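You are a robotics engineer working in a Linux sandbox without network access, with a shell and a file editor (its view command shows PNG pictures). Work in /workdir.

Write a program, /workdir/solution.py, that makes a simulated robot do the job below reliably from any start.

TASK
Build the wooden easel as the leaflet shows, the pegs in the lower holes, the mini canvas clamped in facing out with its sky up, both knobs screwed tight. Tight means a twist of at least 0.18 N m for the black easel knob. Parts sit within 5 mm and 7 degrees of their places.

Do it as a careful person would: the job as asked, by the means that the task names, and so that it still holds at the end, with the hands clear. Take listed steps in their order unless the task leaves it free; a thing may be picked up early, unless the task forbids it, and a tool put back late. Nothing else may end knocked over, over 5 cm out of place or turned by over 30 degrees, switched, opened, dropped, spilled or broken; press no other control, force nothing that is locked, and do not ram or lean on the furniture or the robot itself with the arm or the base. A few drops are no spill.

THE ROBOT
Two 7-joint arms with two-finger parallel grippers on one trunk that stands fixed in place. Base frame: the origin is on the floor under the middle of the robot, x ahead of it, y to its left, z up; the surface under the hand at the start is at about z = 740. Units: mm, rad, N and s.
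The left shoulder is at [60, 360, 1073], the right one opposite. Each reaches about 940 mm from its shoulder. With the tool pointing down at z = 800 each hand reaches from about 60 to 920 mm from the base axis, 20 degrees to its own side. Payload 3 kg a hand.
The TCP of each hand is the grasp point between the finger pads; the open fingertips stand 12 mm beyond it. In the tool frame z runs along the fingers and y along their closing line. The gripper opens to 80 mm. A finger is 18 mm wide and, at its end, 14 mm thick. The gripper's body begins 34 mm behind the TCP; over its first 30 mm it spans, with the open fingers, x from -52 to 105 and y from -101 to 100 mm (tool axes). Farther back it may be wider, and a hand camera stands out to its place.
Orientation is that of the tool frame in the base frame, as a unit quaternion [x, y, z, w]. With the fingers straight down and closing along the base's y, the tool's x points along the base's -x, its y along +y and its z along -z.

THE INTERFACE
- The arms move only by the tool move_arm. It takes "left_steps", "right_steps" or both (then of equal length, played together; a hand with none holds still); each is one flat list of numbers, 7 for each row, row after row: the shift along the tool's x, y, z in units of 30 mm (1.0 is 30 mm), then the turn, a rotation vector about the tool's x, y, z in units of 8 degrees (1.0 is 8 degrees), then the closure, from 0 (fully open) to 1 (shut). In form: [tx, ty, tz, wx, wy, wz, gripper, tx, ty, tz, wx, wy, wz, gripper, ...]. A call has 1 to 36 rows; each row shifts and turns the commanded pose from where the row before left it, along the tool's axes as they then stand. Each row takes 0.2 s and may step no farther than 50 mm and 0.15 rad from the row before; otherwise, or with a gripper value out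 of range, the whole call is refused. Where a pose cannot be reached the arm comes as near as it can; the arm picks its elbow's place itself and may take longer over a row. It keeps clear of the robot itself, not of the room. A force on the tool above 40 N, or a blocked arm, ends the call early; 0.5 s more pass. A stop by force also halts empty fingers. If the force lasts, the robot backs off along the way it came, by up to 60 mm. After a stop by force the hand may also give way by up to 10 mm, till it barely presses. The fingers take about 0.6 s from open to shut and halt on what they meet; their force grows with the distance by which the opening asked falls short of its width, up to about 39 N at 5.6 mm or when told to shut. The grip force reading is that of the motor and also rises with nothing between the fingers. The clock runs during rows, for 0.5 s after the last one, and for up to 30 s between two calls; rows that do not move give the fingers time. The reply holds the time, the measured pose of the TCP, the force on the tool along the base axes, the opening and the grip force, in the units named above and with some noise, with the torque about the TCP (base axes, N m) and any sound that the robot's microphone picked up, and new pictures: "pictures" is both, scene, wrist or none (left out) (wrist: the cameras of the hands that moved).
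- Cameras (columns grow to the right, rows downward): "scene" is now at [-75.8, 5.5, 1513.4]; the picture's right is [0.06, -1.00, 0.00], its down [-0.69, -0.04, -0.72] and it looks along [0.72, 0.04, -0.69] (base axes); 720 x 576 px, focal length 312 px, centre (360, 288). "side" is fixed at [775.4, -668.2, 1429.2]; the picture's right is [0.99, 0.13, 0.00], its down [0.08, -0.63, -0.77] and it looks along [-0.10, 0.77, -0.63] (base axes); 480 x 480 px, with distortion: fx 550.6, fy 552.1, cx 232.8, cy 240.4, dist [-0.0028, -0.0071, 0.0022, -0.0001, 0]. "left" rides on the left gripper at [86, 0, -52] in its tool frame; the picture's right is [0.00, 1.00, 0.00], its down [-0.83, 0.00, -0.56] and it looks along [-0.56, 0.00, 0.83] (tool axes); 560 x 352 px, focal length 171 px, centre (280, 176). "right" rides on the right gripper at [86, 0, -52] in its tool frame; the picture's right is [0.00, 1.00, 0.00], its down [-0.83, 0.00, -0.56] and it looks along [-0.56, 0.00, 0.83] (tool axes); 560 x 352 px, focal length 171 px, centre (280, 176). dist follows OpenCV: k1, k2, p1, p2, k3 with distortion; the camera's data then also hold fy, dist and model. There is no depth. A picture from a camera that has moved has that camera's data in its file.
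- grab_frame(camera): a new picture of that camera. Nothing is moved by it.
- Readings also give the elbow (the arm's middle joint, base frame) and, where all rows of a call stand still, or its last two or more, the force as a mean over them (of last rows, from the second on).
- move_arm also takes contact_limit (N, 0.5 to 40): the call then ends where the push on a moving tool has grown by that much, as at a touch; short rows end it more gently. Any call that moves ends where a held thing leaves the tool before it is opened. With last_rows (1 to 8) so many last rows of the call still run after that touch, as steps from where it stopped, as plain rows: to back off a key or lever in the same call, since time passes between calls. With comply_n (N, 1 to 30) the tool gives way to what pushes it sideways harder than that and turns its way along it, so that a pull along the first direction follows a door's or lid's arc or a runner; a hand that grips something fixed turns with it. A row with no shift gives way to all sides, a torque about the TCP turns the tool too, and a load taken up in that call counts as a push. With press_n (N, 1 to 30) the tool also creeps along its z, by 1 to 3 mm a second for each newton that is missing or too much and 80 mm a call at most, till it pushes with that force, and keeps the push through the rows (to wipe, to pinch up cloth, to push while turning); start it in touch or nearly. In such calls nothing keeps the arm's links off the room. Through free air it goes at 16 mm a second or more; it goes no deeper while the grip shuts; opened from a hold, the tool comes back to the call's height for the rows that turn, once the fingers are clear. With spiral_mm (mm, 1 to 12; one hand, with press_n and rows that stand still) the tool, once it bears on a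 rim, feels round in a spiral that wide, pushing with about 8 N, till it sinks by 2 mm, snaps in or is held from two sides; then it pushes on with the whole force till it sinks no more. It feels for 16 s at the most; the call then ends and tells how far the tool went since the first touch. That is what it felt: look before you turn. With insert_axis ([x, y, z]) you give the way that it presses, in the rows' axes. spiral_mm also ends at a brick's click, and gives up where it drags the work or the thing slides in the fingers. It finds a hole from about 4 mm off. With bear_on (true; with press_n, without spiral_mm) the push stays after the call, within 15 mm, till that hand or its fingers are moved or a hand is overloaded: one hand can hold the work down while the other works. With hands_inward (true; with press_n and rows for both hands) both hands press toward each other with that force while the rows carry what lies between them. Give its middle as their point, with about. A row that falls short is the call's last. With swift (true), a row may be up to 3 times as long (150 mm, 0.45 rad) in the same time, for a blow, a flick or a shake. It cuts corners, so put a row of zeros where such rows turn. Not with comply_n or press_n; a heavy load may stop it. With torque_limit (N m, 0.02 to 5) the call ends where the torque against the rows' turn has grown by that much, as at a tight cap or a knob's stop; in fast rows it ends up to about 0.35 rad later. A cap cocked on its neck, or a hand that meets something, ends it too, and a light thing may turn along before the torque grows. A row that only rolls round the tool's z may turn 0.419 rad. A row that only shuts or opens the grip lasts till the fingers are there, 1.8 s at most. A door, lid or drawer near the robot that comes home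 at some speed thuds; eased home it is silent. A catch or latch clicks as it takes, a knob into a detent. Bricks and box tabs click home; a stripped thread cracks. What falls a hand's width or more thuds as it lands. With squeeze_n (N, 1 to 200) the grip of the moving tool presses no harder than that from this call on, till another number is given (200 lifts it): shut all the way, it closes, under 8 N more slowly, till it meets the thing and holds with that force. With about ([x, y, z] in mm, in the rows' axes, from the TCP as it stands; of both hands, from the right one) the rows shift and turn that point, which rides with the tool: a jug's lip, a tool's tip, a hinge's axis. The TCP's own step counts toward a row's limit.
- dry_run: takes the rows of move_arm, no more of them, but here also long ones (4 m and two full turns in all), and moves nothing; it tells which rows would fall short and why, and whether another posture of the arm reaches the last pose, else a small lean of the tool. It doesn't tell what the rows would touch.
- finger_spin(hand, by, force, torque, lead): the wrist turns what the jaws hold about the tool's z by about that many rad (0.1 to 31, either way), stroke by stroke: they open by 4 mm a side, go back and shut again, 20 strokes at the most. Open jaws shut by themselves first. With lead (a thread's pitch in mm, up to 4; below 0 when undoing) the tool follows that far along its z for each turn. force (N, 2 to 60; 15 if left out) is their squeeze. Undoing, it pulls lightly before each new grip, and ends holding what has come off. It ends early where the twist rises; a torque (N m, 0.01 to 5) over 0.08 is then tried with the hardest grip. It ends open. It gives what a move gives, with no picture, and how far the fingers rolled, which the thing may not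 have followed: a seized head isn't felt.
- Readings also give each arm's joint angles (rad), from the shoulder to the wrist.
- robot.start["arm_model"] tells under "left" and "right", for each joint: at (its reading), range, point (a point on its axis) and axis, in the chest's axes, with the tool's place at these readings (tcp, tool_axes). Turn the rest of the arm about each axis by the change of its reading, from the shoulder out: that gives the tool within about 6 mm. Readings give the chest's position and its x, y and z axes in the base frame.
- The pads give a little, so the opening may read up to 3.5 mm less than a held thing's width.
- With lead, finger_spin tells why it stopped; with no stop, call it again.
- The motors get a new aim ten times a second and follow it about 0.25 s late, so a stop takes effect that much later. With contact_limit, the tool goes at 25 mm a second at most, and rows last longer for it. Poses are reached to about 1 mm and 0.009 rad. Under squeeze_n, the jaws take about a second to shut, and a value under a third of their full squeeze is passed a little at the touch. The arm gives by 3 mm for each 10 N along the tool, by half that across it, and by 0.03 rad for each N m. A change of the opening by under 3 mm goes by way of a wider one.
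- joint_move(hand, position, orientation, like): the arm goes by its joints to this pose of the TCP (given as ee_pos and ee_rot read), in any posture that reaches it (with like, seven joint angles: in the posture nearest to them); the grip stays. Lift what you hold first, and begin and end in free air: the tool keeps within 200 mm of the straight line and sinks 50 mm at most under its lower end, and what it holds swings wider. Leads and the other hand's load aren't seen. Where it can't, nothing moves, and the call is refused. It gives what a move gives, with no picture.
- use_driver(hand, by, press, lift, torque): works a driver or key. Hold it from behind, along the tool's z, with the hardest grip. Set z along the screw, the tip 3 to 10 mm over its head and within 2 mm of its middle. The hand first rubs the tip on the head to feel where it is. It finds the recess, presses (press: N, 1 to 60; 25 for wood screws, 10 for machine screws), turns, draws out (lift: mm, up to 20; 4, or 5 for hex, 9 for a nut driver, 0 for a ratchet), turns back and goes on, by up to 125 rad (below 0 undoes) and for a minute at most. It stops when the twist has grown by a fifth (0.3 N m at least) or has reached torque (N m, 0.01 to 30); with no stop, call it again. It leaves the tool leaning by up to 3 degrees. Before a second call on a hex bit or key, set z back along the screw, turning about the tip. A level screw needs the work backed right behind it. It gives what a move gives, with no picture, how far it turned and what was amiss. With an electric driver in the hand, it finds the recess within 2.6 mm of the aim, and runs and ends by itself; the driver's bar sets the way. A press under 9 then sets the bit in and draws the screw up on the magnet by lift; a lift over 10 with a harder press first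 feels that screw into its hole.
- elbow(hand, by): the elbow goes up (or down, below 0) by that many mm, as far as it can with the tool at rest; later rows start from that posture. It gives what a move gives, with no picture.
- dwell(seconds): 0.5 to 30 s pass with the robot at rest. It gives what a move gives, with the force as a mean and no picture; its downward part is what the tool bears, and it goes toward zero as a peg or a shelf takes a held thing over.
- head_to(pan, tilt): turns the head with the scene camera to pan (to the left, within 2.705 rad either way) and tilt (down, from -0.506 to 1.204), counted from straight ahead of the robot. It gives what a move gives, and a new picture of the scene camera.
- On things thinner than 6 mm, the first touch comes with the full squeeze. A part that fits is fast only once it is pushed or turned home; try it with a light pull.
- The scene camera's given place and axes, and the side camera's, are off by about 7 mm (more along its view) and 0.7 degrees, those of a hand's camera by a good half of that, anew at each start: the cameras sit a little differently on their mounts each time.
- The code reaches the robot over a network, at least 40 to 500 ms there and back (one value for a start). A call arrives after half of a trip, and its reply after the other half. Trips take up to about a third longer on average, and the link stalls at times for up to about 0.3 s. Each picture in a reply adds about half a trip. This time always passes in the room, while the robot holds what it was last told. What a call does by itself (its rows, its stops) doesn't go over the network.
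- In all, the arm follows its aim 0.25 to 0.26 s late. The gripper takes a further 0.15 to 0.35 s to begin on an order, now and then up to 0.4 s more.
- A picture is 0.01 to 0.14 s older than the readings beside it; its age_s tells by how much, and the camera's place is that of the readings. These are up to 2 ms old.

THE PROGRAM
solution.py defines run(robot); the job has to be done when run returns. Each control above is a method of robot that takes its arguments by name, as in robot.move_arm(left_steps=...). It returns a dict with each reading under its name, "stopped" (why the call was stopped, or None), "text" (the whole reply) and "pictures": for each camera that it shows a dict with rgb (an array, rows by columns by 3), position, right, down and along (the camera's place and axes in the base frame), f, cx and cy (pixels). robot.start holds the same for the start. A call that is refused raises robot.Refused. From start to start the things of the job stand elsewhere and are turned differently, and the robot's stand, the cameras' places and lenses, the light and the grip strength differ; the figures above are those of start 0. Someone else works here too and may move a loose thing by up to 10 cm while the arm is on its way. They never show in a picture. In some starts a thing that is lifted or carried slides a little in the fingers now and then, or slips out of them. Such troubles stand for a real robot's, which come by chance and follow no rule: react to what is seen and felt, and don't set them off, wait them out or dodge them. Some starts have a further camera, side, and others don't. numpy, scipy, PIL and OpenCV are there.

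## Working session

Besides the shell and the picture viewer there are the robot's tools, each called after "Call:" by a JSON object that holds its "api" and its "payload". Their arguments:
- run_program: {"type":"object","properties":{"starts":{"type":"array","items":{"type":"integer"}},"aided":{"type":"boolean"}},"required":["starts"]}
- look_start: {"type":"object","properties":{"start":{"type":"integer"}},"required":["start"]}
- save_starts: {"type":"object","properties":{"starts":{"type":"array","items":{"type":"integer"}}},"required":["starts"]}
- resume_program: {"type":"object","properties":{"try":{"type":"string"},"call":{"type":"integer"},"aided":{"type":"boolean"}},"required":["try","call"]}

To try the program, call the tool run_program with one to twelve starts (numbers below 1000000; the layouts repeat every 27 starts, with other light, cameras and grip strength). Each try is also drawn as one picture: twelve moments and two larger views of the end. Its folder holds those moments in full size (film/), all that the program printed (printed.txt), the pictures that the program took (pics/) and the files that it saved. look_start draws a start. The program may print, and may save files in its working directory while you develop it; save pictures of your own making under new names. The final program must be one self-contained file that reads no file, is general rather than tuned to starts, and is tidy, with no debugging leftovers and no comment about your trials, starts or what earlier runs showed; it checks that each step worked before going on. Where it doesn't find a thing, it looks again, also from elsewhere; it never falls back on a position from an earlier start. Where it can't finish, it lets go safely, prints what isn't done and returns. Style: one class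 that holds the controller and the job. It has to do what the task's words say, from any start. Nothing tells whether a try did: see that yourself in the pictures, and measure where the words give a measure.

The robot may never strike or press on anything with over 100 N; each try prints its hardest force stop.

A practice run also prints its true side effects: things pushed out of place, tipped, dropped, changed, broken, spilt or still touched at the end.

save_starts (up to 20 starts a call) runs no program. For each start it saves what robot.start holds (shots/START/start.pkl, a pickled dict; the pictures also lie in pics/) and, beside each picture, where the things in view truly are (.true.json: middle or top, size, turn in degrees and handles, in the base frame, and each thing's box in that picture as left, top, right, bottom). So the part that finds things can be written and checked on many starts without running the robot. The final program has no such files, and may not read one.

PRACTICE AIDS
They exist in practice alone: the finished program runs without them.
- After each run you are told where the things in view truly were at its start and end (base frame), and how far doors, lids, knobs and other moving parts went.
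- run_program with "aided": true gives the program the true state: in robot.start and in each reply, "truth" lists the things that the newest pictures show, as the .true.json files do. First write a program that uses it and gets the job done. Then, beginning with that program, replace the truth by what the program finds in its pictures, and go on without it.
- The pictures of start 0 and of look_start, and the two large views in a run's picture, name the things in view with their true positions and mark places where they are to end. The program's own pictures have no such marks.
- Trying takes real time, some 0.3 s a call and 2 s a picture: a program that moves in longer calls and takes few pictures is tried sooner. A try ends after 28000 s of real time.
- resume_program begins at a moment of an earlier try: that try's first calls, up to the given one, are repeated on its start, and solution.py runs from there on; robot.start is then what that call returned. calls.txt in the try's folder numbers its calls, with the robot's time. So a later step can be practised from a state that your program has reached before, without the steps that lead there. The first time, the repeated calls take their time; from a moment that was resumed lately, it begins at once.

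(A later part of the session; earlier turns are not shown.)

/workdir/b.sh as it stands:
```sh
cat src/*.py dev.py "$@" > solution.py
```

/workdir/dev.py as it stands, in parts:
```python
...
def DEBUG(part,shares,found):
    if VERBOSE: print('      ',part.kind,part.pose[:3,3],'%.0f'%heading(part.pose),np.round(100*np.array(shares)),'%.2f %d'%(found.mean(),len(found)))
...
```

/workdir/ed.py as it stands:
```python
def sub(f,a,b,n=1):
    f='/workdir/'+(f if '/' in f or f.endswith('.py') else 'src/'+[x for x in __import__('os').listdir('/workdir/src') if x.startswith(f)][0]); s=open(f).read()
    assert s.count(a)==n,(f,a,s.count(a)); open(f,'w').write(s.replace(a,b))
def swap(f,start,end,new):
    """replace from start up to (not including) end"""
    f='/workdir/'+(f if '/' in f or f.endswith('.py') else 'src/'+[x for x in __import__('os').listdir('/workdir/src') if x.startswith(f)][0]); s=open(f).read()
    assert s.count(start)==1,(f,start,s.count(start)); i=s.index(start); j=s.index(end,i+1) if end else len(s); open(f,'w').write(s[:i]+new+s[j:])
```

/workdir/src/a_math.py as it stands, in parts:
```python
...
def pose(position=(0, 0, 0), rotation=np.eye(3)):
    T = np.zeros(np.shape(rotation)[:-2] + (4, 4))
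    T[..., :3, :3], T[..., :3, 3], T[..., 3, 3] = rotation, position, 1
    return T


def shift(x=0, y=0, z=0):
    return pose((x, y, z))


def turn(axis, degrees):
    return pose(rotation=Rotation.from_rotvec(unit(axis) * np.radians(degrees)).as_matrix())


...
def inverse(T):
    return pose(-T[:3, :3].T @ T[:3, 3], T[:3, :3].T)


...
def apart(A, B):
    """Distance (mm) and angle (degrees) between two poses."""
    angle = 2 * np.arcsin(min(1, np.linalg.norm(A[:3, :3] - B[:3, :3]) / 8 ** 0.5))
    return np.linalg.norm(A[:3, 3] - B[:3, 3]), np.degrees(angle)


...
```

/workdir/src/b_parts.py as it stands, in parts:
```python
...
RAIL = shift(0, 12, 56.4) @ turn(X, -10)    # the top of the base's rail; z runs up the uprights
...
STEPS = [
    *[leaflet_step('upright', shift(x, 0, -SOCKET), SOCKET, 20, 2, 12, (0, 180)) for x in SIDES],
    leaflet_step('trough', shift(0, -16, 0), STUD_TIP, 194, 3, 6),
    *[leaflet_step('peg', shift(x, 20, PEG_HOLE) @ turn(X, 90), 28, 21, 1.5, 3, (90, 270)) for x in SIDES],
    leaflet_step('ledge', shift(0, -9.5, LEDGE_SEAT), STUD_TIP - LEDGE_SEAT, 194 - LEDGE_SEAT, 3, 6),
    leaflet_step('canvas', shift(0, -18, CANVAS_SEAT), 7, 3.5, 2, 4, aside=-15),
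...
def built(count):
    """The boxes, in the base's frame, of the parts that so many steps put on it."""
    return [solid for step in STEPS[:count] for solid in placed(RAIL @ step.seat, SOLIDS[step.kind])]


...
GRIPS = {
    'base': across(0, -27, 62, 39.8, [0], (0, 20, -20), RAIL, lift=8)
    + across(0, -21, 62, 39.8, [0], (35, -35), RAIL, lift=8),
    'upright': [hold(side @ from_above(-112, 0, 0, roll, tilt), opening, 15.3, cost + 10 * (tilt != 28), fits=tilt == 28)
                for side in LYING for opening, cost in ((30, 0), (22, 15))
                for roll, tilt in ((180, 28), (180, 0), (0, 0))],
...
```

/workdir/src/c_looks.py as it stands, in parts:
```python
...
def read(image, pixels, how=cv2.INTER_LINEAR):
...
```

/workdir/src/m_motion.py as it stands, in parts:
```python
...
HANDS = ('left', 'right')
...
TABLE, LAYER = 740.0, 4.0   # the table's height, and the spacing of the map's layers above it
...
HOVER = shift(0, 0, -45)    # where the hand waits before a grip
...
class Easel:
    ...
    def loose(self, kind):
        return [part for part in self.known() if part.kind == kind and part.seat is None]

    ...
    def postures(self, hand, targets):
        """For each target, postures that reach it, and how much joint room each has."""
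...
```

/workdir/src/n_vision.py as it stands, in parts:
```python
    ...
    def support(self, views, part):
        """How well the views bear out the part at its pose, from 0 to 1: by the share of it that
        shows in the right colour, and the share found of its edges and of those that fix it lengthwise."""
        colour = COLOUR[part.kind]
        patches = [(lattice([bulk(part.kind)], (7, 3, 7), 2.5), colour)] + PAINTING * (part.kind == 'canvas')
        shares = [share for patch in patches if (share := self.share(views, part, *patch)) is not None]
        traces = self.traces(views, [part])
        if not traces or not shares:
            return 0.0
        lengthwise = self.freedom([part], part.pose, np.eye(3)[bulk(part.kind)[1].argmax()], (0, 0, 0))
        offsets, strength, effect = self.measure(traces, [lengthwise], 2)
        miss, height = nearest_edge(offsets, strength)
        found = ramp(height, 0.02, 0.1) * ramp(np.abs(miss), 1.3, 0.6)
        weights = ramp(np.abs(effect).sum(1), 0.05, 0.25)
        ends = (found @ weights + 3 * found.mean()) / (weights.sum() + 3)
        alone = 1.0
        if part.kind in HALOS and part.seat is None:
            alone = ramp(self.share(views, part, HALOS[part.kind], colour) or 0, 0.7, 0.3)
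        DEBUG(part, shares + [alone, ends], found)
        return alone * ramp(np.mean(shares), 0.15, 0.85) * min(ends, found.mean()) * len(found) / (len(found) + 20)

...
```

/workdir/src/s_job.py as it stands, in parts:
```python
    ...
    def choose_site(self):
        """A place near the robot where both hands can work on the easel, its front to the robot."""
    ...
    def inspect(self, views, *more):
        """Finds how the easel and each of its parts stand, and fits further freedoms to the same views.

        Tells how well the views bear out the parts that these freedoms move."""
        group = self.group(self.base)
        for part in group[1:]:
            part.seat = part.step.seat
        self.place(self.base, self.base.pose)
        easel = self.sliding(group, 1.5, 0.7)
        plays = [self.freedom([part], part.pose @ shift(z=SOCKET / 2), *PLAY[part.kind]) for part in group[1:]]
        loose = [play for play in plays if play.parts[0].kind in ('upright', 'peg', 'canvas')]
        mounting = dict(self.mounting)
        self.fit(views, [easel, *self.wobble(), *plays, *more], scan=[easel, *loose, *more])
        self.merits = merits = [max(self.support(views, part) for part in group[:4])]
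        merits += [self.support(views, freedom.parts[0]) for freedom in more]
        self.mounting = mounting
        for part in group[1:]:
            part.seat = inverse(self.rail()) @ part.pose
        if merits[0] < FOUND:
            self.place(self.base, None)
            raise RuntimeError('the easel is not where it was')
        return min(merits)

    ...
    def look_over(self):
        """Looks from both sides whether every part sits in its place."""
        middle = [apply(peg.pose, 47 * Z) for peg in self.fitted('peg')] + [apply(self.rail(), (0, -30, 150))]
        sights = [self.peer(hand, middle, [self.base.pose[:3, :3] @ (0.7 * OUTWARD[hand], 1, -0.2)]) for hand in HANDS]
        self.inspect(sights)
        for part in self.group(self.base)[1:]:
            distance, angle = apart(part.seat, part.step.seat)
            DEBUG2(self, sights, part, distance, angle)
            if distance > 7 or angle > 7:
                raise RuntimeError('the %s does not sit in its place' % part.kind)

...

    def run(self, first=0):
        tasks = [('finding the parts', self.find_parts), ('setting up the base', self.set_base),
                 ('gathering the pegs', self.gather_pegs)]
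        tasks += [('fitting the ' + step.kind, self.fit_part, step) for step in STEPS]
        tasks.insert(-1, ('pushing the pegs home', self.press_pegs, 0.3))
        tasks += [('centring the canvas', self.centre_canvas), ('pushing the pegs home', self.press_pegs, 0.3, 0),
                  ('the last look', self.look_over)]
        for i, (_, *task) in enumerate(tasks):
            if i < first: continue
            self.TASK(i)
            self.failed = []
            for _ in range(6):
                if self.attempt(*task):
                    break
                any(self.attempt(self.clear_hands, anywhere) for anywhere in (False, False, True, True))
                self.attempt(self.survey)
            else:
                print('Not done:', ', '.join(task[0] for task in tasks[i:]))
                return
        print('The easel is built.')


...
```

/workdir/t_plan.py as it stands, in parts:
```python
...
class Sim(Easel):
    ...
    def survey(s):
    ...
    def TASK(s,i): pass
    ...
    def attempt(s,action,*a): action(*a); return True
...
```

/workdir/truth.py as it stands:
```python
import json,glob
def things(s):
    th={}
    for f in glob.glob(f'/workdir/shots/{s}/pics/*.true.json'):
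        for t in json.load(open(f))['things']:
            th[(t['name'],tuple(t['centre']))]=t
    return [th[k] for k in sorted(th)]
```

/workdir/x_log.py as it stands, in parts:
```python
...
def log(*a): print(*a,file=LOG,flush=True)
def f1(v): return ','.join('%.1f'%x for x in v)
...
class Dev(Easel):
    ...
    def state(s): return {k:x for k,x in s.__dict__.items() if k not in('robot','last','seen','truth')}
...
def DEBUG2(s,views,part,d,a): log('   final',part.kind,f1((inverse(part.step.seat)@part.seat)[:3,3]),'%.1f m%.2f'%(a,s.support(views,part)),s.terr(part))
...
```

```bash
cd /workdir; cat dev.py; echo -----; cat x_log.py; echo -----; cat res.py; cat lg.sh; cat v/c0.txt; grep -n "DEBUG\|merits\|TASK" *.py | grep -v "^solution\|^e_\|^e[0-9]" | cut -c1-140
```

```text
import pickle
np.set_printoptions(precision=1,suppress=True,linewidth=170)
KIND={'easel base':'base','easel upright':'upright','brush trough':'trough','canvas ledge':'ledge','dark canvas clamp':'clamp','crown rail':'crown','ledge peg':'peg','black easel knob':'knob','mini canvas':'canvas','fittings block':'block','slotted canvas block':'stand'}
VERBOSE=False
def DEBUG(part,shares,found):
    if VERBOSE: print('      ',part.kind,part.pose[:3,3],'%.0f'%heading(part.pose),np.round(100*np.array(shares)),'%.2f %d'%(found.mean(),len(found)))
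def DEBUG2(*a): pass
def truepose(t):
    k=KIND[t['name']]; T=pose(t['centre'])@turn(Z,t['yaw'])
    if k=='upright' and t['tilt']>45: return T@turn(Y,-90)@shift(0,0,-130)
    T[2,3]=t['foot_top_z'][0]; return T
def world(truth):
    return [SimpleNamespace(kind=KIND[t['name']],pose=truepose(t),seat=None) for t in truth if t['name'] in KIND]
def err(p,T):
    if p.pose is None: return 'NONE'
    c=[t for t in T if t.kind==p.kind]
    if not c: return '?'
    t=min(c,key=lambda t:apart(t.pose,p.pose)[0]); c=(0,0,130) if p.kind=='upright' else (0,0,0)
    d=apply(p.pose,c)-apply(t.pose,c); a=apart(t.pose,p.pose)[1]
    return '%.1f,%.1f'%tuple(d[:2])+('z%.0f'%d[2] if abs(d[2])>1 else '')+('' if p.kind in('peg','knob') else '/%.1f'%(min(a,180-a) if p.kind in('crown','stand') else a))
-----

import time,traceback
LOG=open('log.txt','w'); CALLS=open('moves.txt','w')
def log(*a): print(*a,file=LOG,flush=True)
def f1(v): return ','.join('%.1f'%x for x in v)
def six(T): return f1(T[:3,3])+'|'+f1(np.degrees(rotvec(T[:3,:3])))
class Dev(Easel):
    truth=(); calls=0; pics=0
    def note(s,reply):
        s.calls+=1; r=super().note(reply)
        h=getattr(s,'cur','left'); print(s.calls-1,'%.1f'%reply['t'],h[0],f1(s.tool[h][:3,3]),'F',f1(reply[h+'_ft_force']),'T',f1(10*np.array(reply[h+'_torque'])),'w%.1f'%s.width[h],'STOP' if reply.get('stopped') else '','>'.join(f.name for f in traceback.extract_stack()[-6:-1] if f.name not in('drive','line','attempt','run')),file=CALLS,flush=True)
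        st=reply.get('stopped'); heard=[l for l in reply.get('text','').split('\n') if 'heard' in l.lower()]
        if (st and 'as much as was asked' not in st) or heard: log('   ! c%d'%s.calls,st,heard)
        return r
    def drive(s,hand,*a,**k): s.cur=hand; return super().drive(hand,*a,**k)
    def go(s,hand,path):
        q=path and s.follow(hand,[path],s.joints[hand])[1][0,-1]
        try: super().go(hand,path)
        finally:
            if path and np.abs(q-s.joints[hand]).max()>0.15: log('   stray c%d n%d'%(s.calls,len(path)),hand,f1(q),f1(s.joints[hand]))
    def look(s,hand):
        o=s.robot.grab_frame(camera=hand); s.calls+=1; s.pics+=1; s.truth=o.get('truth') or (); s.recent={t['name']+str(np.round(np.array(t['centre'])/9)):t for t in s.truth}|(s.recent if getattr(s,'at',0)==s.calls-1 else {}); s.at=s.calls; s.truth=list(s.recent.values()); p=o['pictures'][hand]
        v=s.view_of(hand,p); v.n=s.pics; s.seen={(t['name'],tuple(t['centre'])):t for t in s.truth}|getattr(s,'seen',{})
        d=dict(p); d['rgb']=cv2.imencode('.png',p['rgb'])[1]
        st={k:x for k,x in s.__dict__.items() if k not in('robot','seen','last')}
        pickle.dump((hand,d,st),open('view%03d.pkl'%s.pics,'wb')); s.last=v
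        return v
    def terr(s,p):
        if p.pose is None: return 'NONE'
        c=[t for t in s.truth if KIND.get(t['name'])==p.kind]
        if not c: return '?'
        pts=apply(p.pose,[lattice(SOLIDS[p.kind]).min(0),lattice(SOLIDS[p.kind]).max(0)]).mean(0)
        t=min(c,key=lambda t:np.linalg.norm(pts-t['centre'])); return 'e'+f1(pts-t['centre'])+(' y%.1f t%.0f/%s'%((heading(p.pose)-t['yaw']+90)%180-90,np.degrees(np.arccos(p.pose[2,2])),t['tilt']) if p.kind not in SPINS else ' t%s'%t['tilt'])
    def recognise(s,views):
        t=time.process_time(); super().recognise(views); T=world(s.seen.values())
        log('survey c%d t%.0f cpu%.0f views%d room%d'%(s.calls,s.reply['t'],time.process_time()-t,len(views),len(s.room)),*[six(s.mounting[h]) for h in HANDS])
        log('  ',' '.join('%s %.2f %s'%(p.kind[:3],s.support(views,p) if p.pose is not None else 0,err(p,T)) for p in s.parts if p.seat is None))
    def survey(s): s.seen={}; super().survey()
    def best_of(s,*a,**k): s.merit=super().best_of(*a,**k); return s.merit
    def confirm(s,hand,part,spread=0):
        was=part.pose
        try: super().confirm(hand,part,spread)
        finally: log('  confirm v%d m%.2f d%s %s'%(s.pics,s.merit,f1(apart(was,part.pose)) if part.pose is not None else '-',s.terr(part)))
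    def take(s,plan):
        g=plan.grip; e=plan.way.poses[-1]@bulk(plan.part.kind)[0]
        log('TAKE c%d t%.0f %s %s %s%d'%(s.calls,s.reply['t'],plan.part.kind,plan.hand,g.mode,g.cost),'' if hasattr(plan.way,'turn') else '>%d,%d,%d'%(*e[:2,3],heading(e)))
        super().take(plan); log('  held w%.1f f%.0f'%(s.width[plan.hand],s.reply[plan.hand+'_finger_force']),six(s.in_tool[plan.hand]@g.pose))
    def inspect(s,views,*more):
        b=s.base.pose; ps=[p for f in more for p in f.parts]; was=[p.pose for p in ps]
        try: return super().inspect(views,*more)
        finally:
            if s.base.pose is not None: log('  inspect v%d m%s base d%s %s'%(s.pics,f1(10*np.array(s.merits)),f1(apart(b,s.base.pose)),s.terr(s.base)),*['%s d%s %s'%(p.kind,f1((inverse(w)@p.pose)[:3,3]),s.terr(p)) for p,w in zip(ps,was)],'lean',*[f1(apply(u.seat,(0,0,236))[:2]-u.step.seat[:2,3]) for u in s.fitted('upright')])
            else: log('  inspect v%d m%s'%(s.pics,f1(10*np.array(s.merits))))
    def state(s): return {k:x for k,x in s.__dict__.items() if k not in('robot','last','seen','truth')}
    def TASK(s,i): s.task=i; pickle.dump(s.state(),open('task%d.pkl'%i,'wb'))
    def push(s,hand,frame,height,force,step=1.0):
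        a=s.offset(hand,frame); r=super().push(hand,frame,height,force,step)
        if height<a[2]: log('    push %s>%.0f: %s F%s'%(f1(a),height,f1(s.offset(hand,frame)),f1(s.reply[hand+'_ft_force'])))
        return r
    def plug(s,hand,step,angle):
        r=super().plug(hand,step,angle); log('    plug',r,f1(s.offset(hand,s.rail()@step.seat))); return r
    def attempt(s,action,*a):
        try: action(*a)
        except (RuntimeError,s.robot.Refused) as e:
            log('TROUBLE c%d'%s.calls,e,'@','>'.join(f.name for f in traceback.extract_tb(e.__traceback__)[1:])); print('Trouble:',e)
            pickle.dump(s.state(),open('trouble%d.pkl'%s.calls,'wb')); return False
        return True
def DEBUG2(s,views,part,d,a): log('   final',part.kind,f1((inverse(part.step.seat)@part.seat)[:3,3]),'%.1f m%.2f'%(a,s.support(views,part)),s.terr(part))
def run(robot):
    if 'STATE' in globals():
        import base64,zlib
        s=Dev.__new__(Dev); s.__dict__=pickle.loads(zlib.decompress(base64.b64decode(STATE))); s.robot=robot; s.seen={}
        for p in s.parts:
            if p.seat is not None: p.step=min((q for q in STEPS if q.kind==p.kind),key=lambda q:apart(q.seat,p.step.seat)[0])
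        s.run(s.task)
    else: s=Dev(robot); s.run()
    log('END t%.0f cpu%.0f'%(s.reply['t'],time.process_time()),sum(p.seat is not None for p in s.parts))
-----
import sys,glob,pickle,zlib,base64,os
d=glob.glob('runs/%03d_*'%int(sys.argv[1])+(sys.argv[3] if len(sys.argv)>3 else ''))[0]; raw=open(d+'/task%s.pkl'%sys.argv[2],'rb').read()
os.system('sh b.sh x_log.py '+os.environ.get('X','')); open('solution.py','a').write('STATE=%r\n'%base64.b64encode(zlib.compress(raw)))
print(os.path.basename(d),'call',pickle.loads(raw)['calls']-1)
# lg.sh DIR [width]: log with runs of pushes folded
awk '/^    push/{n++; last=$0; next} {if(n){print last " (x" n ")"; n=0} print}' $(ls -d runs/*$1* | tail -1)/log.txt | cut -c1-${2:-170}
171 63s m 0.80 base -0.8,-0.3/0.4 -0.7,-5.4,-0.4,-0.2,-0.4,0.4 -0.9,4.6,0.0,-0.0,-0.5,-0.2
    ok 0.0 41s m 0.80 base -0.8,-0.3/0.4
    ok 0.0 34s m 0.80 base -0.8,-0.3/0.4
    ok 0.0 31s m 0.80 base -0.8,-0.3/0.4
dev.py:6:def DEBUG(part,shares,found):
dev.py:8:def DEBUG2(*a): pass
t_plan.py:18:    def TASK(s,i): pass
x_log.py:52:            if s.base.pose is not None: log('  inspect v%d m%s base d%s %s'%(s.pics,f1(10*np.array(s.merits)),f1(apart(b,s.base.
x_log.py:53:            else: log('  inspect v%d m%s'%(s.pics,f1(10*np.array(s.merits))))
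x_log.py:55:    def TASK(s,i): s.task=i; pickle.dump(s.state(),open('task%d.pkl'%i,'wb'))
x_log.py:68:def DEBUG2(s,views,part,d,a): log('   final',part.kind,f1((inverse(part.step.seat)@part.seat)[:3,3]),'%.1f m%.2f'%(a,s.support(v
```

```bash
cd /workdir; cat src/a_math.py; sed -n 1,56p src/b_parts.py; sed -n 84,95p src/b_parts.py
```

```text
import copy
import itertools
from types import SimpleNamespace

import cv2
import numpy as np
from scipy.ndimage import map_coordinates
from scipy.spatial.transform import Rotation

# ---------------------------------------------------------------- poses (4 x 4, mm)

X, Y, Z = np.eye(3)


def unit(v):
    v = np.asarray(v, float)
    return v / np.linalg.norm(v, axis=-1, keepdims=True)


def pose(position=(0, 0, 0), rotation=np.eye(3)):
    T = np.zeros(np.shape(rotation)[:-2] + (4, 4))
    T[..., :3, :3], T[..., :3, 3], T[..., 3, 3] = rotation, position, 1
    return T


def shift(x=0, y=0, z=0):
    return pose((x, y, z))


def turn(axis, degrees):
    return pose(rotation=Rotation.from_rotvec(unit(axis) * np.radians(degrees)).as_matrix())


def twist(v):
    """The pose given by a shift and a rotation vector."""
    return pose(v[..., :3], Rotation.from_rotvec(v[..., 3:]).as_matrix())


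def rigid(T):
    """T without the rounding errors that pile up in its axes."""
    left, _, right = np.linalg.svd(T[:3, :3])
    return pose(T[:3, 3], left @ right)


def inverse(T):
    return pose(-T[:3, :3].T @ T[:3, 3], T[:3, :3].T)


def apply(T, points):
    return np.asarray(points, float) @ T[:3, :3].T + T[:3, 3]


def apply_all(poses, points):
    return points @ poses[:, :3, :3].transpose(0, 2, 1) + poses[:, None, :3, 3]


def moved(T, by):
    """T shifted along the base axes."""
    return pose(T[:3, 3] + by, T[:3, :3])


def rotvec(R):
    return Rotation.from_matrix(R).as_rotvec()


def turn_error(R):
    """Rotation vectors of many turns at once, for turns that are not near a half turn."""
    axes = (R - R.transpose(0, 2, 1))[:, (2, 0, 1), (1, 2, 0)]
    sines = np.linalg.norm(axes, axis=1) + 1e-12
    return axes * (np.arctan2(sines, np.einsum('nii->n', R) - 1) / sines)[:, None]


def apart(A, B):
    """Distance (mm) and angle (degrees) between two poses."""
    angle = 2 * np.arcsin(min(1, np.linalg.norm(A[:3, :3] - B[:3, :3]) / 8 ** 0.5))
    return np.linalg.norm(A[:3, 3] - B[:3, 3]), np.degrees(angle)


def heading(T):
    return np.degrees(np.arctan2(T[1, 0], T[0, 0]))


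def between(A, B, step, degrees):
    """Evenly spaced poses from just after A up to B."""
    distance, angle = apart(A, B)
    n = int(max(1, np.ceil(distance / step), np.ceil(angle / degrees)))
    shares = np.arange(1, n + 1)[:, None] / n
    turns = Rotation.from_rotvec(shares * rotvec(A[:3, :3].T @ B[:3, :3])).as_matrix()
    return list(pose(A[:3, 3] + shares * (B[:3, 3] - A[:3, 3]), A[:3, :3] @ turns))


def through(corners, step, degrees):
    """Evenly spaced poses from just after the first corner through all the others."""
    return [T for A, B in zip(corners, corners[1:]) if max(apart(A, B)) > 0.01
            for T in between(A, B, step, degrees)] or [corners[-1]]


DOWN = turn(Y, 180)     # the tool with its fingers straight down


# ---------------------------------------------------------------- boxes

def box(low, high, frame=np.eye(4)):
    """A box as its middle's pose and its half sizes."""
    low, high = np.array(low, float), np.array(high, float)
    return frame @ pose((low + high) / 2), np.abs(high - low) / 2


def placed(T, boxes):
    return [(T @ middle, half) for middle, half in boxes]


def box_gaps(A, a, B, b):
    """Gaps between pairs of boxes along their best separating axis."""
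    R = np.einsum('nji,njk->nik', A[:, :3, :3], B[:, :3, :3])
    t = np.einsum('nji,nj->ni', A[:, :3, :3], B[:, :3, 3] - A[:, :3, 3])
    own = np.broadcast_to(np.eye(3), R.shape)
    other = R.transpose(0, 2, 1)
    crossed = np.cross(own[:, :, None], other[:, None]).reshape(-1, 9, 3)
    axes = np.concatenate([own, other, crossed], 1)
    length = np.linalg.norm(axes, axis=2)
    gaps = (np.abs(axes @ t[..., None]) - np.abs(axes) @ a[..., None]
            - np.abs(axes @ R) @ b[..., None])[..., 0]
    return np.where(length > 1e-3, gaps / np.maximum(length, 1e-3), -np.inf).max(1)


def point_gaps(points, boxes):
    """Distances from points (..., 3) to each of the boxes."""
    B, half = map(np.array, zip(*boxes))
    origin = np.einsum('bji,bj->bi', B[:, :3, :3], B[:, :3, 3])
    x, y, z = (np.abs(points @ B[:, :3, i].T - origin[:, i]) - half[:, i] for i in range(3))
    outside = np.sqrt(np.maximum(x, 0) ** 2 + np.maximum(y, 0) ** 2 + np.maximum(z, 0) ** 2)
    return outside + np.minimum(np.maximum(np.maximum(x, y), z), 0)


def within(boxes, points, reach):
    """Those of the boxes that may come within reach of the points."""
    B, half = map(np.array, zip(*boxes))
    extent = (np.abs(B[:, :3, :3]) @ half[..., None])[..., 0] + reach
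    points = points.reshape(-1, 3)
    near = ((B[:, :3, 3] + extent > points.min(0)) & (B[:, :3, 3] - extent < points.max(0))).all(1)
    return list(itertools.compress(boxes, near))


def clearance(frames, body, obstacles, far=40.0):
    """For each of the frames, the least gap between the body's boxes and the obstacles."""
    frames = np.asarray(frames).reshape(-1, 4, 4)
    least = np.full(len(frames), float(far))
    A, a = map(np.array, zip(*body))
    A, radii = frames[:, None] @ A, np.linalg.norm(a, axis=1)
    obstacles = obstacles and within(obstacles, A[..., :3, 3], radii.max() + far)
    if obstacles:
        B, b = map(np.array, zip(*obstacles))
        k, i, j = np.nonzero(point_gaps(A[..., :3, 3], obstacles) - radii[:, None] < far)
        np.minimum.at(least, k, box_gaps(A[k, i], a[i], B[j], b[j]))
    return least


# ---------------------------------------------------------------- the arms

def arm_from_model(model, chest):
    axes = unit(model['axis']) @ chest[:3, :3].T
    low, high = np.array(model['range']).T
    return SimpleNamespace(
        at=np.array(model['at']), low=low, high=high, axes=axes,
        skew=np.array([np.cross(np.eye(3), axis) for axis in axes]),
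        points=apply(chest, model['point']),
        tool=chest @ pose(model['tcp'], np.array(model['tool_axes']).T))


def forward(arm, Q):
    """Tool poses, joint points and joint axes for the postures Q (n x 7)."""
    angle = (np.atleast_2d(Q) - arm.at)[..., None, None]
    steps = np.zeros(angle.shape[:2] + (4, 4))
    steps[..., :3, :3] = (np.eye(3) + np.sin(angle) * arm.skew
                          + (1 - np.cos(angle)) * (arm.skew @ arm.skew))
    steps[..., :3, 3] = arm.points - (steps[..., :3, :3] @ arm.points[..., None])[..., 0]
    steps[..., 3, 3] = 1
    for i in range(1, 7):
        steps[:, i] = steps[:, i - 1] @ steps[:, i]
    points = (steps[..., :3, :3] @ arm.points[..., None])[..., 0] + steps[..., :3, 3]
    axes = (steps[..., :3, :3] @ arm.axes[..., None])[..., 0]
    return steps[:, 6] @ arm.tool, points, axes


def joint_room(arm, Q):
    """How far the postures are from the nearest joint limit or from a stretched elbow."""
    room = np.minimum(Q - arm.low, arm.high - Q)
    return np.minimum(room.min(-1), Q[..., 3] - STRETCHED - 0.15)


STRETCHED = 0.47    # the elbow's reading at which the arm is longest


def solve(arm, targets, Q, rounds=40, ease=0.0):
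    """Damped least squares from the postures Q; ease pulls them away from the joint limits."""
    Q = np.array(np.atleast_2d(Q), float)
    targets = np.broadcast_to(targets, (len(Q), 4, 4))
    low = np.where(np.arange(7) == 3, STRETCHED, arm.low)
    middle, span = (low + arm.high) / 2, (arm.high - low) / 2
    for i in range(rounds):
        tools, points, axes = forward(arm, Q)
        error = np.c_[(targets[:, :3, 3] - tools[:, :3, 3]) / 300,
                      turn_error(targets[:, :3, :3] @ tools[:, :3, :3].transpose(0, 2, 1))]
        reached = np.linalg.norm(error, axis=1) < 1.5e-3
        easing = ease and i < rounds - 10
        if reached.all() and not easing:
            break
        J = np.concatenate([np.cross(axes, tools[:, None, :3, 3] - points) / 300, axes], 2)
        pull = -ease * ((Q - middle) / span) ** 3 if easing else 0 * Q
        error = error - np.einsum('nij,ni->nj', J, pull)
        normal = J.transpose(0, 2, 1) @ J + 1e-3 * np.eye(6)
        step = pull + (J @ np.linalg.solve(normal, error[..., None]))[..., 0]
        step *= np.minimum(1, 0.4 / (np.abs(step).max(1, keepdims=True) + 1e-9))
        Q = np.clip(Q + step, low, arm.high)
    return Q, reached


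def link_spheres(arm, Q):
    """Middles (n x m x 3) and radii of spheres that cover the arm up to the flange."""
    tools, points, axes = forward(arm, Q)
    shoulder, elbow, wrist, across = points[:, 1], points[:, 3], points[:, 5], axes[:, 5]
    tcp, z = tools[:, :3, 3], tools[:, :3, 2]
    spheres = [(0.5 * (shoulder + elbow), 85), (elbow, 110)]
    spheres += [(wrist + t * (elbow - wrist), 85) for t in (0.75, 0.55)]
    spheres += [(wrist + t * (elbow - wrist) + side * across, 55)
                for t in (0.35, 0.17, 0) for side in (-75, 0, 75)]
    spheres += [(tcp - back * z, radius) for back, radius in ((135, 48), (165, 48), (200, 52), (240, 52))]
    return np.stack([s[0] for s in spheres], 1), np.array([s[1] for s in spheres], float)


def finger_boxes(opening):
    boxes = []
    for side in (1, -1):
        pad = opening / 2
        boxes.append(box((-9, side * pad, -6), (9, side * (pad + 14), 12)))
        boxes.append(box((-10, side * (pad + 1), -16), (10, side * (pad + 20), -6)))
        boxes.append(box((-10.5, side * (pad + 1), -34), (10.5, side * (pad + 26), -16)))
    return boxes


PALM = [box((-22, -102, -70), (22, 102, -34)), box((-32, -102, -112), (32, 102, -70)),
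        box((76, -14, -88), (114, 14, -50)), box((25, -6, -100), (80, 6, -72)),
        box((-53, -14, -86), (-22, 14, -46)), box((-30, -90, -135), (30, 90, -105))]


# ---------------------------------------------------------------- the parts
# Each part has its own frame: x along its length, its front towards -y, z = 0 at its foot.

RAIL = shift(0, 12, 56.4) @ turn(X, -10)    # the top of the base's rail; z runs up the uprights
SOCKET = 30.0                               # depth of the rail's sockets
SIDES = (60, -60)                           # where the uprights stand along the rail
PEG_HOLE = 62 - SOCKET                      # heights above the rail ...
LEDGE_SEAT = PEG_HOLE + 7
CANVAS_SEAT = LEDGE_SEAT + 16
CLAMP_SEAT = CANVAS_SEAT + 127 - 7
CROWN_SEAT = 236 - SOCKET
KNOB_SEAT = CROWN_SEAT + 12
STUD_TIP = 260 - SOCKET

BLOCKS = {
    'base': [box((-120, -80, 0), (120, 80, 16)), box((-110, -20, -44), (110, 20, 0), RAIL)],
    'upright': [box((-8, -8, 0), (8, 8, 230)), box((-5.5, -5.5, 0), (5.5, 5.5, 236))],
    'trough': [box((-100, -2, 0), (100, 34, 14)), box((-100, -34, 0), (100, 34, 4)),
               box((-100, -34, 0), (100, -28.5, 14))],
    'ledge': [box((-110, -26.5, 0), (110, 26.5, 16)), box((-110, -26.5, 0), (110, -18.5, 23))],
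    'clamp': [box((-82, -26.5, 7), (82, 26.5, 23)), box((-82, -26.5, 0), (82, -18.5, 23))],
    'crown': [box((-85, -12, 0), (85, 12, 12))],
    'canvas': [box((-89, -8, 0), (89, 8, 127))],
    'block': [box((-90, -20, 0), (90, 20, 32))],
    'stand': [box((-60, -40, 0), (60, 40, 12)), box((-60, 10, 0), (60, 20, 34)),
              box((-60, -20, 0), (60, -10, 34))],
    'peg': [], 'knob': [box((-6, -6, 6), (6, 6, 20))],
}
RODS = {    # radius, bottom and top of what is round about a part's z
    'upright': [(3, 236, 260)], 'peg': [(3, 0, 28), (7, 28, 48)], 'knob': [(7.5, 0, 6), (13.4, 6, 17.7)],
}
SOLIDS = {kind: boxes + [box((-r, -r, low), (r, r, high)) for r, low, high in RODS.get(kind, ())]
          for kind, boxes in BLOCKS.items()}
CORES = {kind: boxes + [box((-0.72 * r, -0.72 * r, low), (0.72 * r, 0.72 * r, high), turn(Z, angle))
                        for r, low, high in RODS.get(kind, ()) for angle in (0, 45)]
         for kind, boxes in BLOCKS.items()}


def bulk(kind):
    """The largest box of a part."""
    return max(CORES[kind], key=lambda solid: solid[1].prod())


def middle_of(kind, T):
    return (T @ bulk(kind)[0])[..., :3, 3]


def lowest(kind, T):
    """The height of the part's lowest point."""
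    rods = [box((-r, 0, low), (r, 0, high), turn(Z, angle))
            for r, low, high in RODS.get(kind, ()) for angle in range(0, 180, 15)]
    return apply(T, lattice(BLOCKS[kind] + rods))[:, 2].min()


def slab(length, width, height):
    return profile(length, [(-width / 2, 0), (width / 2, 0), (width / 2, height), (-width / 2, height)])


def square(size, x, y, z):
    return [(x + a * size / 2, y + b * size / 2, z) for a, b in ((1, 1), (-1, 1), (-1, -1), (1, -1))]


def circle(radius, frame):
    angles = np.arange(12) * np.pi / 6
    return loop(apply(frame, 1.02 * radius * np.c_[np.cos(angles), np.sin(angles), 0 * angles]))
```

```bash
cd /workdir; cat src/c_looks.py
```

```text
# ---------------------------------------------------------------- how the parts look

COLOUR = {'base': 'wood', 'upright': 'wood', 'ledge': 'wood', 'crown': 'wood', 'block': 'thing',
          'stand': 'thing', 'trough': 'teal', 'clamp': 'dark', 'peg': 'dark', 'knob': 'black',
          'canvas': 'thing'}
PAINTING = [(lattice([box((-70, 8 * side, low), (70, 8 * side, high))], (9, 1, 3)), colour, side * Y)
            for low, high, paint in ((88, 112, 'dark'), (35, 43, 'teal'))       # the sky and the sea
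            for side, colour in ((-1, paint), (1, 'plain'))]
HALOS = {kind: np.array([edge[0] for edge in circle(radius, shift(z=z))])       # free space round small parts
         for kind, radius, z in (('knob', 26, 18), ('peg', 20, 40))}


def resting(frame, length, width, height, turns=(0, 180), colour=None):
    """A way to lie on the table: the part's frame, and a level section to look for."""
    return SimpleNamespace(frames=[turn(Z, angle) @ frame for angle in turns],
                           length=length, width=width, height=height, colour=colour)


RESTS = {
    'base': [resting(shift(), 240, 160, 14)],
    'upright': [resting(shift(118, 0, 8) @ turn(Y, -90) @ turn(Z, roll), 236, 16, 12) for roll in (0, 90)],
    'trough': [resting(shift(), 200, 68, 10)],
    'ledge': [resting(shift(), 220, 53, 14)],
    'clamp': [resting(shift(), 164, 53, 20)],
    'crown': [resting(shift(), 170, 24, 10, [0])],
    'block': [resting(shift(), 180, 40, 28, [0])],
    'stand': [resting(shift(), 120, 80, 10, [0])],
    'canvas': [resting(shift(z=z), 178, 16, z + 126, colour='white') for z in (12, 0)],
    'peg': [resting(shift(), 14, 14, 40, [0])],
    'knob': [resting(shift(z=z), 26, 26, z + 17, [0]) for z in (32, 0)],
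}


def ramp(values, start, end):
    return np.clip((values - start) / (end - start), 0, 1)


def tones(image):
    """Red and blue against green, and the brightness, all as logarithms."""
    red, green, blue = np.log(cv2.GaussianBlur(image, (0, 0), 0.7) + 10).transpose(2, 0, 1)
    return np.dstack([red - green, blue - green, green])


def usual_tone(samples):
    """The commonest of the tones; where that surface lies in several lights, as it is in the warmest."""
    distances = np.linalg.norm(samples[:, None, :2] - samples[:, :2], axis=2)
    counts = (distances < 0.04).sum(1)
    common = (counts > 0.4 * counts.max()) & (distances[counts.argmax()] < 0.2)
    warmest = np.where(common, samples[:, 0] - samples[:, 1], -np.inf).argmax()
    return np.median(samples[distances[warmest] < 0.07], 0)


def oddness(tone):
    """How far tones, relative to the table's, are from those of the table under the same or a cooler light."""
    a, b = tone[..., 0], tone[..., 1]
    return np.hypot(a + b, np.maximum(a - b, 0)) / 2 ** 0.5


def table_light(tone):
    """The table's tones all over a picture, as they change with the light that falls on it."""
    small = cv2.resize(tone, None, fx=0.25, fy=0.25, interpolation=cv2.INTER_NEAREST)
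    light = np.zeros_like(small)
    for _ in range(3):
        table = (oddness(small - light) < 0.055).astype(np.float32)
        usual = np.median(small[table > 0], 0) if table.mean() > 0.05 else np.zeros(3, np.float32)
        weights = cv2.GaussianBlur(table, (0, 0), 7)[..., None]
        light = (cv2.GaussianBlur(small * table[..., None], (0, 0), 7) + 0.1 * usual) / (weights + 0.1)
    return cv2.resize(light, tone.shape[1::-1])


def colour_maps(tone):
    """How well each pixel fits each kind of surface, from its tones relative to the table's."""
    a, b, light = tone.transpose(2, 0, 1)
    warm, red = a - b, a + 0.72 * b
    thing = ramp(oddness(tone), 0.08, 0.15)
    grey = thing * ramp(warm, 0.7, 0.5) * ramp(np.abs(red), 0.14, 0.08)
    teal, dark = ramp(a, -0.15, -0.3), ramp(warm, 0.25, 0.45) * ramp(red, 0.05, 0.11)
    return {'thing': thing, 'teal': teal, 'dark': dark, 'plain': (1 - teal) * (1 - dark),
            'wood': ramp(warm, 0.35, 0.5) * ramp(red, 0.11, 0.05) * ramp(red, -0.25, -0.18),
            'black': grey * ramp(light, 0.2, -0.1), 'white': grey * ramp(light, -0.1, 0.2)}


def read(image, pixels, how=cv2.INTER_LINEAR):
    pixels = np.atleast_2d(pixels).astype(np.float32)
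    shape = pixels.shape[:-1]
    if pixels.size == 0:
        return np.zeros(shape + image.shape[2:], np.float32)
    values = cv2.remap(image, pixels.reshape(len(pixels), -1, 2), None, how, borderMode=cv2.BORDER_REPLICATE)
    return values.reshape(shape + image.shape[2:])


def contrast(image, pixels, normals, reach):
    """Offsets along the normals, in half pixels, and the strength of an edge at each."""
    offsets = np.arange(-reach - 0.5, reach + 0.75, 0.5)
    line = pixels[:, None] + offsets[:, None] * normals[:, None]
    aside = normals[:, None, ::-1] * (0.8, -0.8)
    colours = sum(read(image, line + k * aside, cv2.INTER_CUBIC) for k in (-1, 0, 1)) / 3
    change = np.linalg.norm(colours[:, 2:] - colours[:, :-2], axis=2)
    return offsets[1:-1], change / (colours.mean((1, 2))[:, None] + 40)


def nearest_edge(offsets, strength):
    """For each line of strengths, the place of its likeliest peak and the peak's height."""
    before, at, after = strength[:, :-2], strength[:, 1:-1], strength[:, 2:]
    merit = (at >= before) * (at > after) * np.sqrt(at) * np.exp(-(offsets[1:-1] / offsets[-1]) ** 2)
    best = np.arange(len(at)), merit.argmax(1)
    before, at, after = before[best], at[best], after[best]
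    place = offsets[1:-1][best[1]] + 0.25 * (before - after) / np.minimum(before - 2 * at + after, -1e-6)
    return np.where(merit[best] > 0, place, 0), np.where(merit[best] > 0, at, 0)


def rectangles(evidence, length, width, count):
    """Column, row and angle of the rectangles that are most filled and least surrounded."""
    rows, columns = evidence.shape
    size = int(np.hypot(rows, columns))
    inner = np.round([length, width]).astype(int) | 1
    outer = inner + 8
    found = []
    for angle in range(0, 180, 3 if length > 1.2 * width else 180):
        M = cv2.getRotationMatrix2D((columns / 2, rows / 2), angle, 1)
        M[:, 2] += (size - columns) / 2, (size - rows) / 2
        turned = cv2.warpAffine(evidence, M, (size, size))
        inside, around = (cv2.boxFilter(turned, -1, tuple(map(int, k)), normalize=False) for k in (inner, outer))
        score = inside / inner.prod() - (around - inside) / (outer.prod() - inner.prod())
        for _ in range(count):
            _, best, _, at = cv2.minMaxLoc(score)
            found.append((best, *cv2.invertAffineTransform(M) @ (*at, 1), angle))
            cv2.rectangle(score, np.subtract(at, outer // 2), np.add(at, outer // 2), -1, -1)
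    kept = []
    for score, column, row, angle in sorted(found, reverse=True):
        if score > 0.12 and all(np.hypot(column - c, row - r) > 0.25 * length + 4 for c, r, _ in kept):
            kept.append((column, row, angle))
    return kept[:count]


def climb(poses, merit, extent, rng):
    """Jostles the poses of a body, ever more gently, and tells the best at each of a few places."""
    merits = merit(poses)
    spread = np.r_[np.sqrt(extent / extent.mean()), 1 / np.sqrt(extent @ extent - extent ** 2)]
    for count, stride in ((500, 8), (200, 4), (100, 2), (50, 1)):
        order = np.argsort(-merits)
        _, place = np.unique(poses[order, :2, 3] // 60, axis=0, return_inverse=True)
        keep = order[np.tril(place[:, None] == place).sum(1) <= count // 5][:count]
        poses, merits = poses[keep], merits[keep]
        for _ in range(40):
            steps = stride * spread * rng.normal(size=(len(poses), 6)) * (rng.random((len(poses), 6)) < 0.5)
            trials = poses @ twist(steps)
            gains = merit(trials) - merits
            poses[gains > 0], merits = trials[gains > 0], merits + np.maximum(gains, 0)
    best = []
    for T in poses[np.argsort(-merits)]:
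        if all(apart(T, other)[0] > 25 for other in best):
            best.append(T)
    return np.array(best)


def tiles(mask, left=0, top=0):
    """Rectangles (left, top, right, bottom) that cover a mask closely."""
    if not mask.any():
        return []
    x, y, width, height = cv2.boundingRect(mask)
    mask, left, top = mask[y:y + height, x:x + width].copy(), left + x, top + y
    if (mask == 0).sum() < max(120, 0.15 * mask.size):
        return [(left, top, left + width, top + height)]
    if width > height:
        return tiles(mask[:, :width // 2], left, top) + tiles(mask[:, width // 2:], left + width // 2, top)
    return tiles(mask[:height // 2], left, top) + tiles(mask[height // 2:], left, top + height // 2)
```

```bash
cd /workdir; cat > e_3.py <<'EOF'
from ed import *
sub('n_',"        DEBUG(part, shares + [alone, ends], found)\n","")
sub('s_',"            DEBUG2(self, sights, part, distance, angle)\n","")
sub('s_',"self.merits = merits = ","merits = ")
swap('s_','    def run(self, first=0):','def run(robot):','''    def persist(self, action, *arguments):
        """Tries a step several times. After each trouble it clears the hands and looks round anew."""
        self.failed = []
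        for _ in range(6):
            if self.attempt(action, *arguments):
                return True
            any(self.attempt(self.clear_hands, anywhere) for anywhere in (False, False, True, True))
            self.attempt(self.survey)
        return False

    def run(self):
        tasks = [('finding the parts', self.find_parts), ('setting up the base', self.set_base),
                 ('gathering the pegs', self.gather_pegs)]
        tasks += [('fitting the ' + step.kind, self.fit_part, step) for step in STEPS]
        tasks.insert(-1, ('pushing the pegs home', self.press_pegs, 0.3))
        tasks += [('centring the canvas', self.centre_canvas), ('pushing the pegs home', self.press_pegs, 0.3, 0),
                  ('the last look', self.look_over)]
        for i, (_, *task) in enumerate(tasks):
            if not self.persist(*task):
                print('Not done:', ', '.join(task[0] for task in tasks[i:]))
                return
        print('The easel is built.')


''')
sub('x_log.py',"was=[p.pose for p in ps]\n","was=[p.pose for p in ps]; s.merits=[]\n")
sub('x_log.py',"    def TASK(s,i): s.task=i; pickle.dump(s.state(),open('task%d.pkl'%i,'wb'))\n","""    def persist(s,*a):
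        s.count=getattr(s,'count',-1)+1
        if s.count<getattr(s,'first',0): return True
        s.task=s.count; pickle.dump(s.state(),open('task%d.pkl'%s.task,'wb')); return super().persist(*a)
    def support(s,views,part):
        m=super().support(views,part); s.merits=getattr(s,'merits',[])[-5:]+[m]; return m
    def look_over(s):
        try: super().look_over()
        finally: log('   final',*['%s %s/%.0f'%(p.kind[:3],f1((inverse(p.step.seat)@p.seat)[:3,3]),apart(p.seat,p.step.seat)[1]) for p in s.parts if p.seat is not None])
""")
swap('x_log.py','def DEBUG2(','def run(robot)','')
sub('x_log.py',"s.run(s.task)","s.first,s.count=s.task,-1; s.run()")
EOF
python e_3.py; cat v/c0.txt; export OMP_NUM_THREADS=1 OPENBLAS_NUM_THREADS=1; timeout 500 python t_plan.py 17 0 8
```

```text
171 63s m 0.80 base -0.8,-0.3/0.4 -0.7,-5.4,-0.4,-0.2,-0.4,0.4 -0.9,4.6,0.0,-0.0,-0.5,-0.2
    ok 0.0 41s m 0.80 base -0.8,-0.3/0.4
    ok 0.0 34s m 0.80 base -0.8,-0.3/0.4
    ok 0.0 31s m 0.80 base -0.8,-0.3/0.4
17 ok cpu 73 t 898 short 0 room 0.03 uprL10>720,600,100 pegR0>720,-300,0 uprLp0>615,194,92 uprL0>720,660,0 basL20>650,40,-89 uprL0 uprL0 troL0 pegR0 pegR0 ledL0 canR67 claL0 croLp50>810,471,-102 croL0 knoR0 knoL55>660,240,45 knoL0
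0 ok cpu 57 t 857 short 0 room 0.21 uprL0>660,640,-79 uprL0>660,580,0 pegR0>600,-380,-90 basLs48>610,20,-89 pegR0>660,-380,-90 uprL0 uprL0 troL0 pegR0 pegR0 ledL0 canR0 claL0 croL53 knoR0 knoL70>600,220,-135 knoL0
8 ok cpu 40 t 811 short 0 room 0.05 uprL0>660,580,-83 uprL0>660,520,-83 basL0>610,-10,-90 pegR15>690,-220,-45 uprL0 uprL0 troL0 pegR0 pegR0 ledL0 canR0 claL0 croL38 knoR0 knoR0
```

```bash
cd /workdir; export OMP_NUM_THREADS=1 OPENBLAS_NUM_THREADS=1; cat v/p0.txt | cut -c1-250; cat > t_site.py <<'EOF'
exec(open('t_plan.py').read().split("if __name__")[0])
for L in map(int,sys.argv[1:]):
    s=Sim(L); s.survey(); t=time.time(); s.choose_site(); print(L,s.site[:3,3],'%.1fs'%(time.time()-t),[p.pose[:2,3] for p in s.loose('knob')])
    for y in (-40,-10,20,50):
        S=shift(s.site[0,3],y,TABLE)@turn(Z,-90)
        print('   ',y,[[np.round(100*s.postures(h,[S@RAIL@st.seat@GRIPS['knob'][0].pose@HOVER@turn(Z,r) for r in(0,90,180,270)])[1].max(1)) for h in HANDS] for st in STEPS[-2:]])
EOF
python t_site.py 0 17
```

```text
1 ok cpu 37 t 802 short 0 room 0.03 uprL0>660,580,0 uprL0>660,520,-83 basL35>610,-10,-90 pegRs161>660,-380,45 uprL0 uprL0 troL0 pegR0 pegR0 ledL0 canR0 claL0 croL0 knoR0 knoR0
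7 ok cpu 54 t 886 short 0 room 0.06 uprL0>660,580,0 uprL10>660,520,0 basL0>609,-10,-89 canR0>540,-280,-90 pegR45>660,-200,-45 canR0>761,-271,-74 uprL0 uprL0 troL0 pegR0 pegR0 ledL0 canR0 claL0 croLp35>816,282,-100 croL0 knoR0 knoR0
8 ok cpu 46 t 811 short 0 room 0.05 uprL0>660,580,-83 uprL0>660,520,-83 basL0>610,-10,-90 pegR15>690,-220,-45 uprL0 uprL0 troL0 pegR0 pegR0 ledL0 canR0 claL0 croL38 knoR0 knoR0
14 ok cpu 63 t 859 short 0 room 0.02 uprL0>660,580,-82 uprL0>660,520,0 basLs30>610,-10,-90 canR0>630,-420,180 pegR45>690,-240,89 canR0>783,-240,-82 uprL0 uprL0 troL0 pegR0 pegR0 ledL0 canR0 claL0 croL38 knoR0 knoR0
17 ok cpu 69 t 898 short 0 room 0.03 uprL10>720,600,100 pegR0>720,-300,0 uprLp0>615,194,92 uprL0>720,660,0 basL20>650,40,-89 uprL0 uprL0 troL0 pegR0 pegR0 ledL0 canR67 claL0 croLp50>810,471,-102 croL0 knoR0 knoL55>660,240,45 knoL0
22 ok cpu 76 t 899 short 0 room 0.04 uprL0>660,660,0 uprL0>600,660,0 pegL0>570,-220,0 basL20>610,10,-90 pegL40>600,220,-45 uprL0 uprL0 troL0 pegL0 pegL0 ledL0 canR0 claL0 croLp80>832,358,-65 croL0 knoR0 knoL70>600,300,135 knoL0
0 [610.  20. 740.] 0.5s [array([ 612., -234.]), array([ 633., -277.])]
    -40 [[array([-100., -100., -100., -100.]), array([33., 76., 76., 76.])], [array([53., 53., 24., 53.]), array([17., 35., 35., 35.])]]
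    -10 [[array([-100., -100., -100., -100.]), array([30., 68., 68., 68.])], [array([63., 63., 28., 63.]), array([ 9., 15., 14., 14.])]]
    20 [[array([23., 23., 12., 23.]), array([27., 60., 60., 60.])], [array([71., 71., 31., 71.]), array([-100., -100., -100., -100.])]]
    50 [[array([40., 40., 19., 40.]), array([23., 49., 49., 49.])], [array([78., 78., 34., 78.]), array([-100., -100., -100., -100.])]]
17 [650.  40. 740.] 0.4s [array([ 615., -269.]), array([ 627., -222.])]
    -40 [[array([-100., -100., -100., -100.]), array([35., 49., 49., 49.])], [array([12., 12., 11., 12.]), array([-100., -100., -100., -100.])]]
    -10 [[array([-100., -100., -100., -100.]), array([30., 39., 39., 39.])], [array([31., 31., 26., 31.]), array([-100., -100., -100., -100.])]]
    20 [[array([-100., -100., -100., -100.]), array([23., 26., 26., 26.])], [array([43., 43., 32., 43.]), array([-100., -100., -100., -100.])]]
    50 [[array([-100., -100., -100., -100.]), array([1., 2., 2., 2.])], [array([52., 52., 36., 52.]), array([-100., -100., -100., -100.])]]
```

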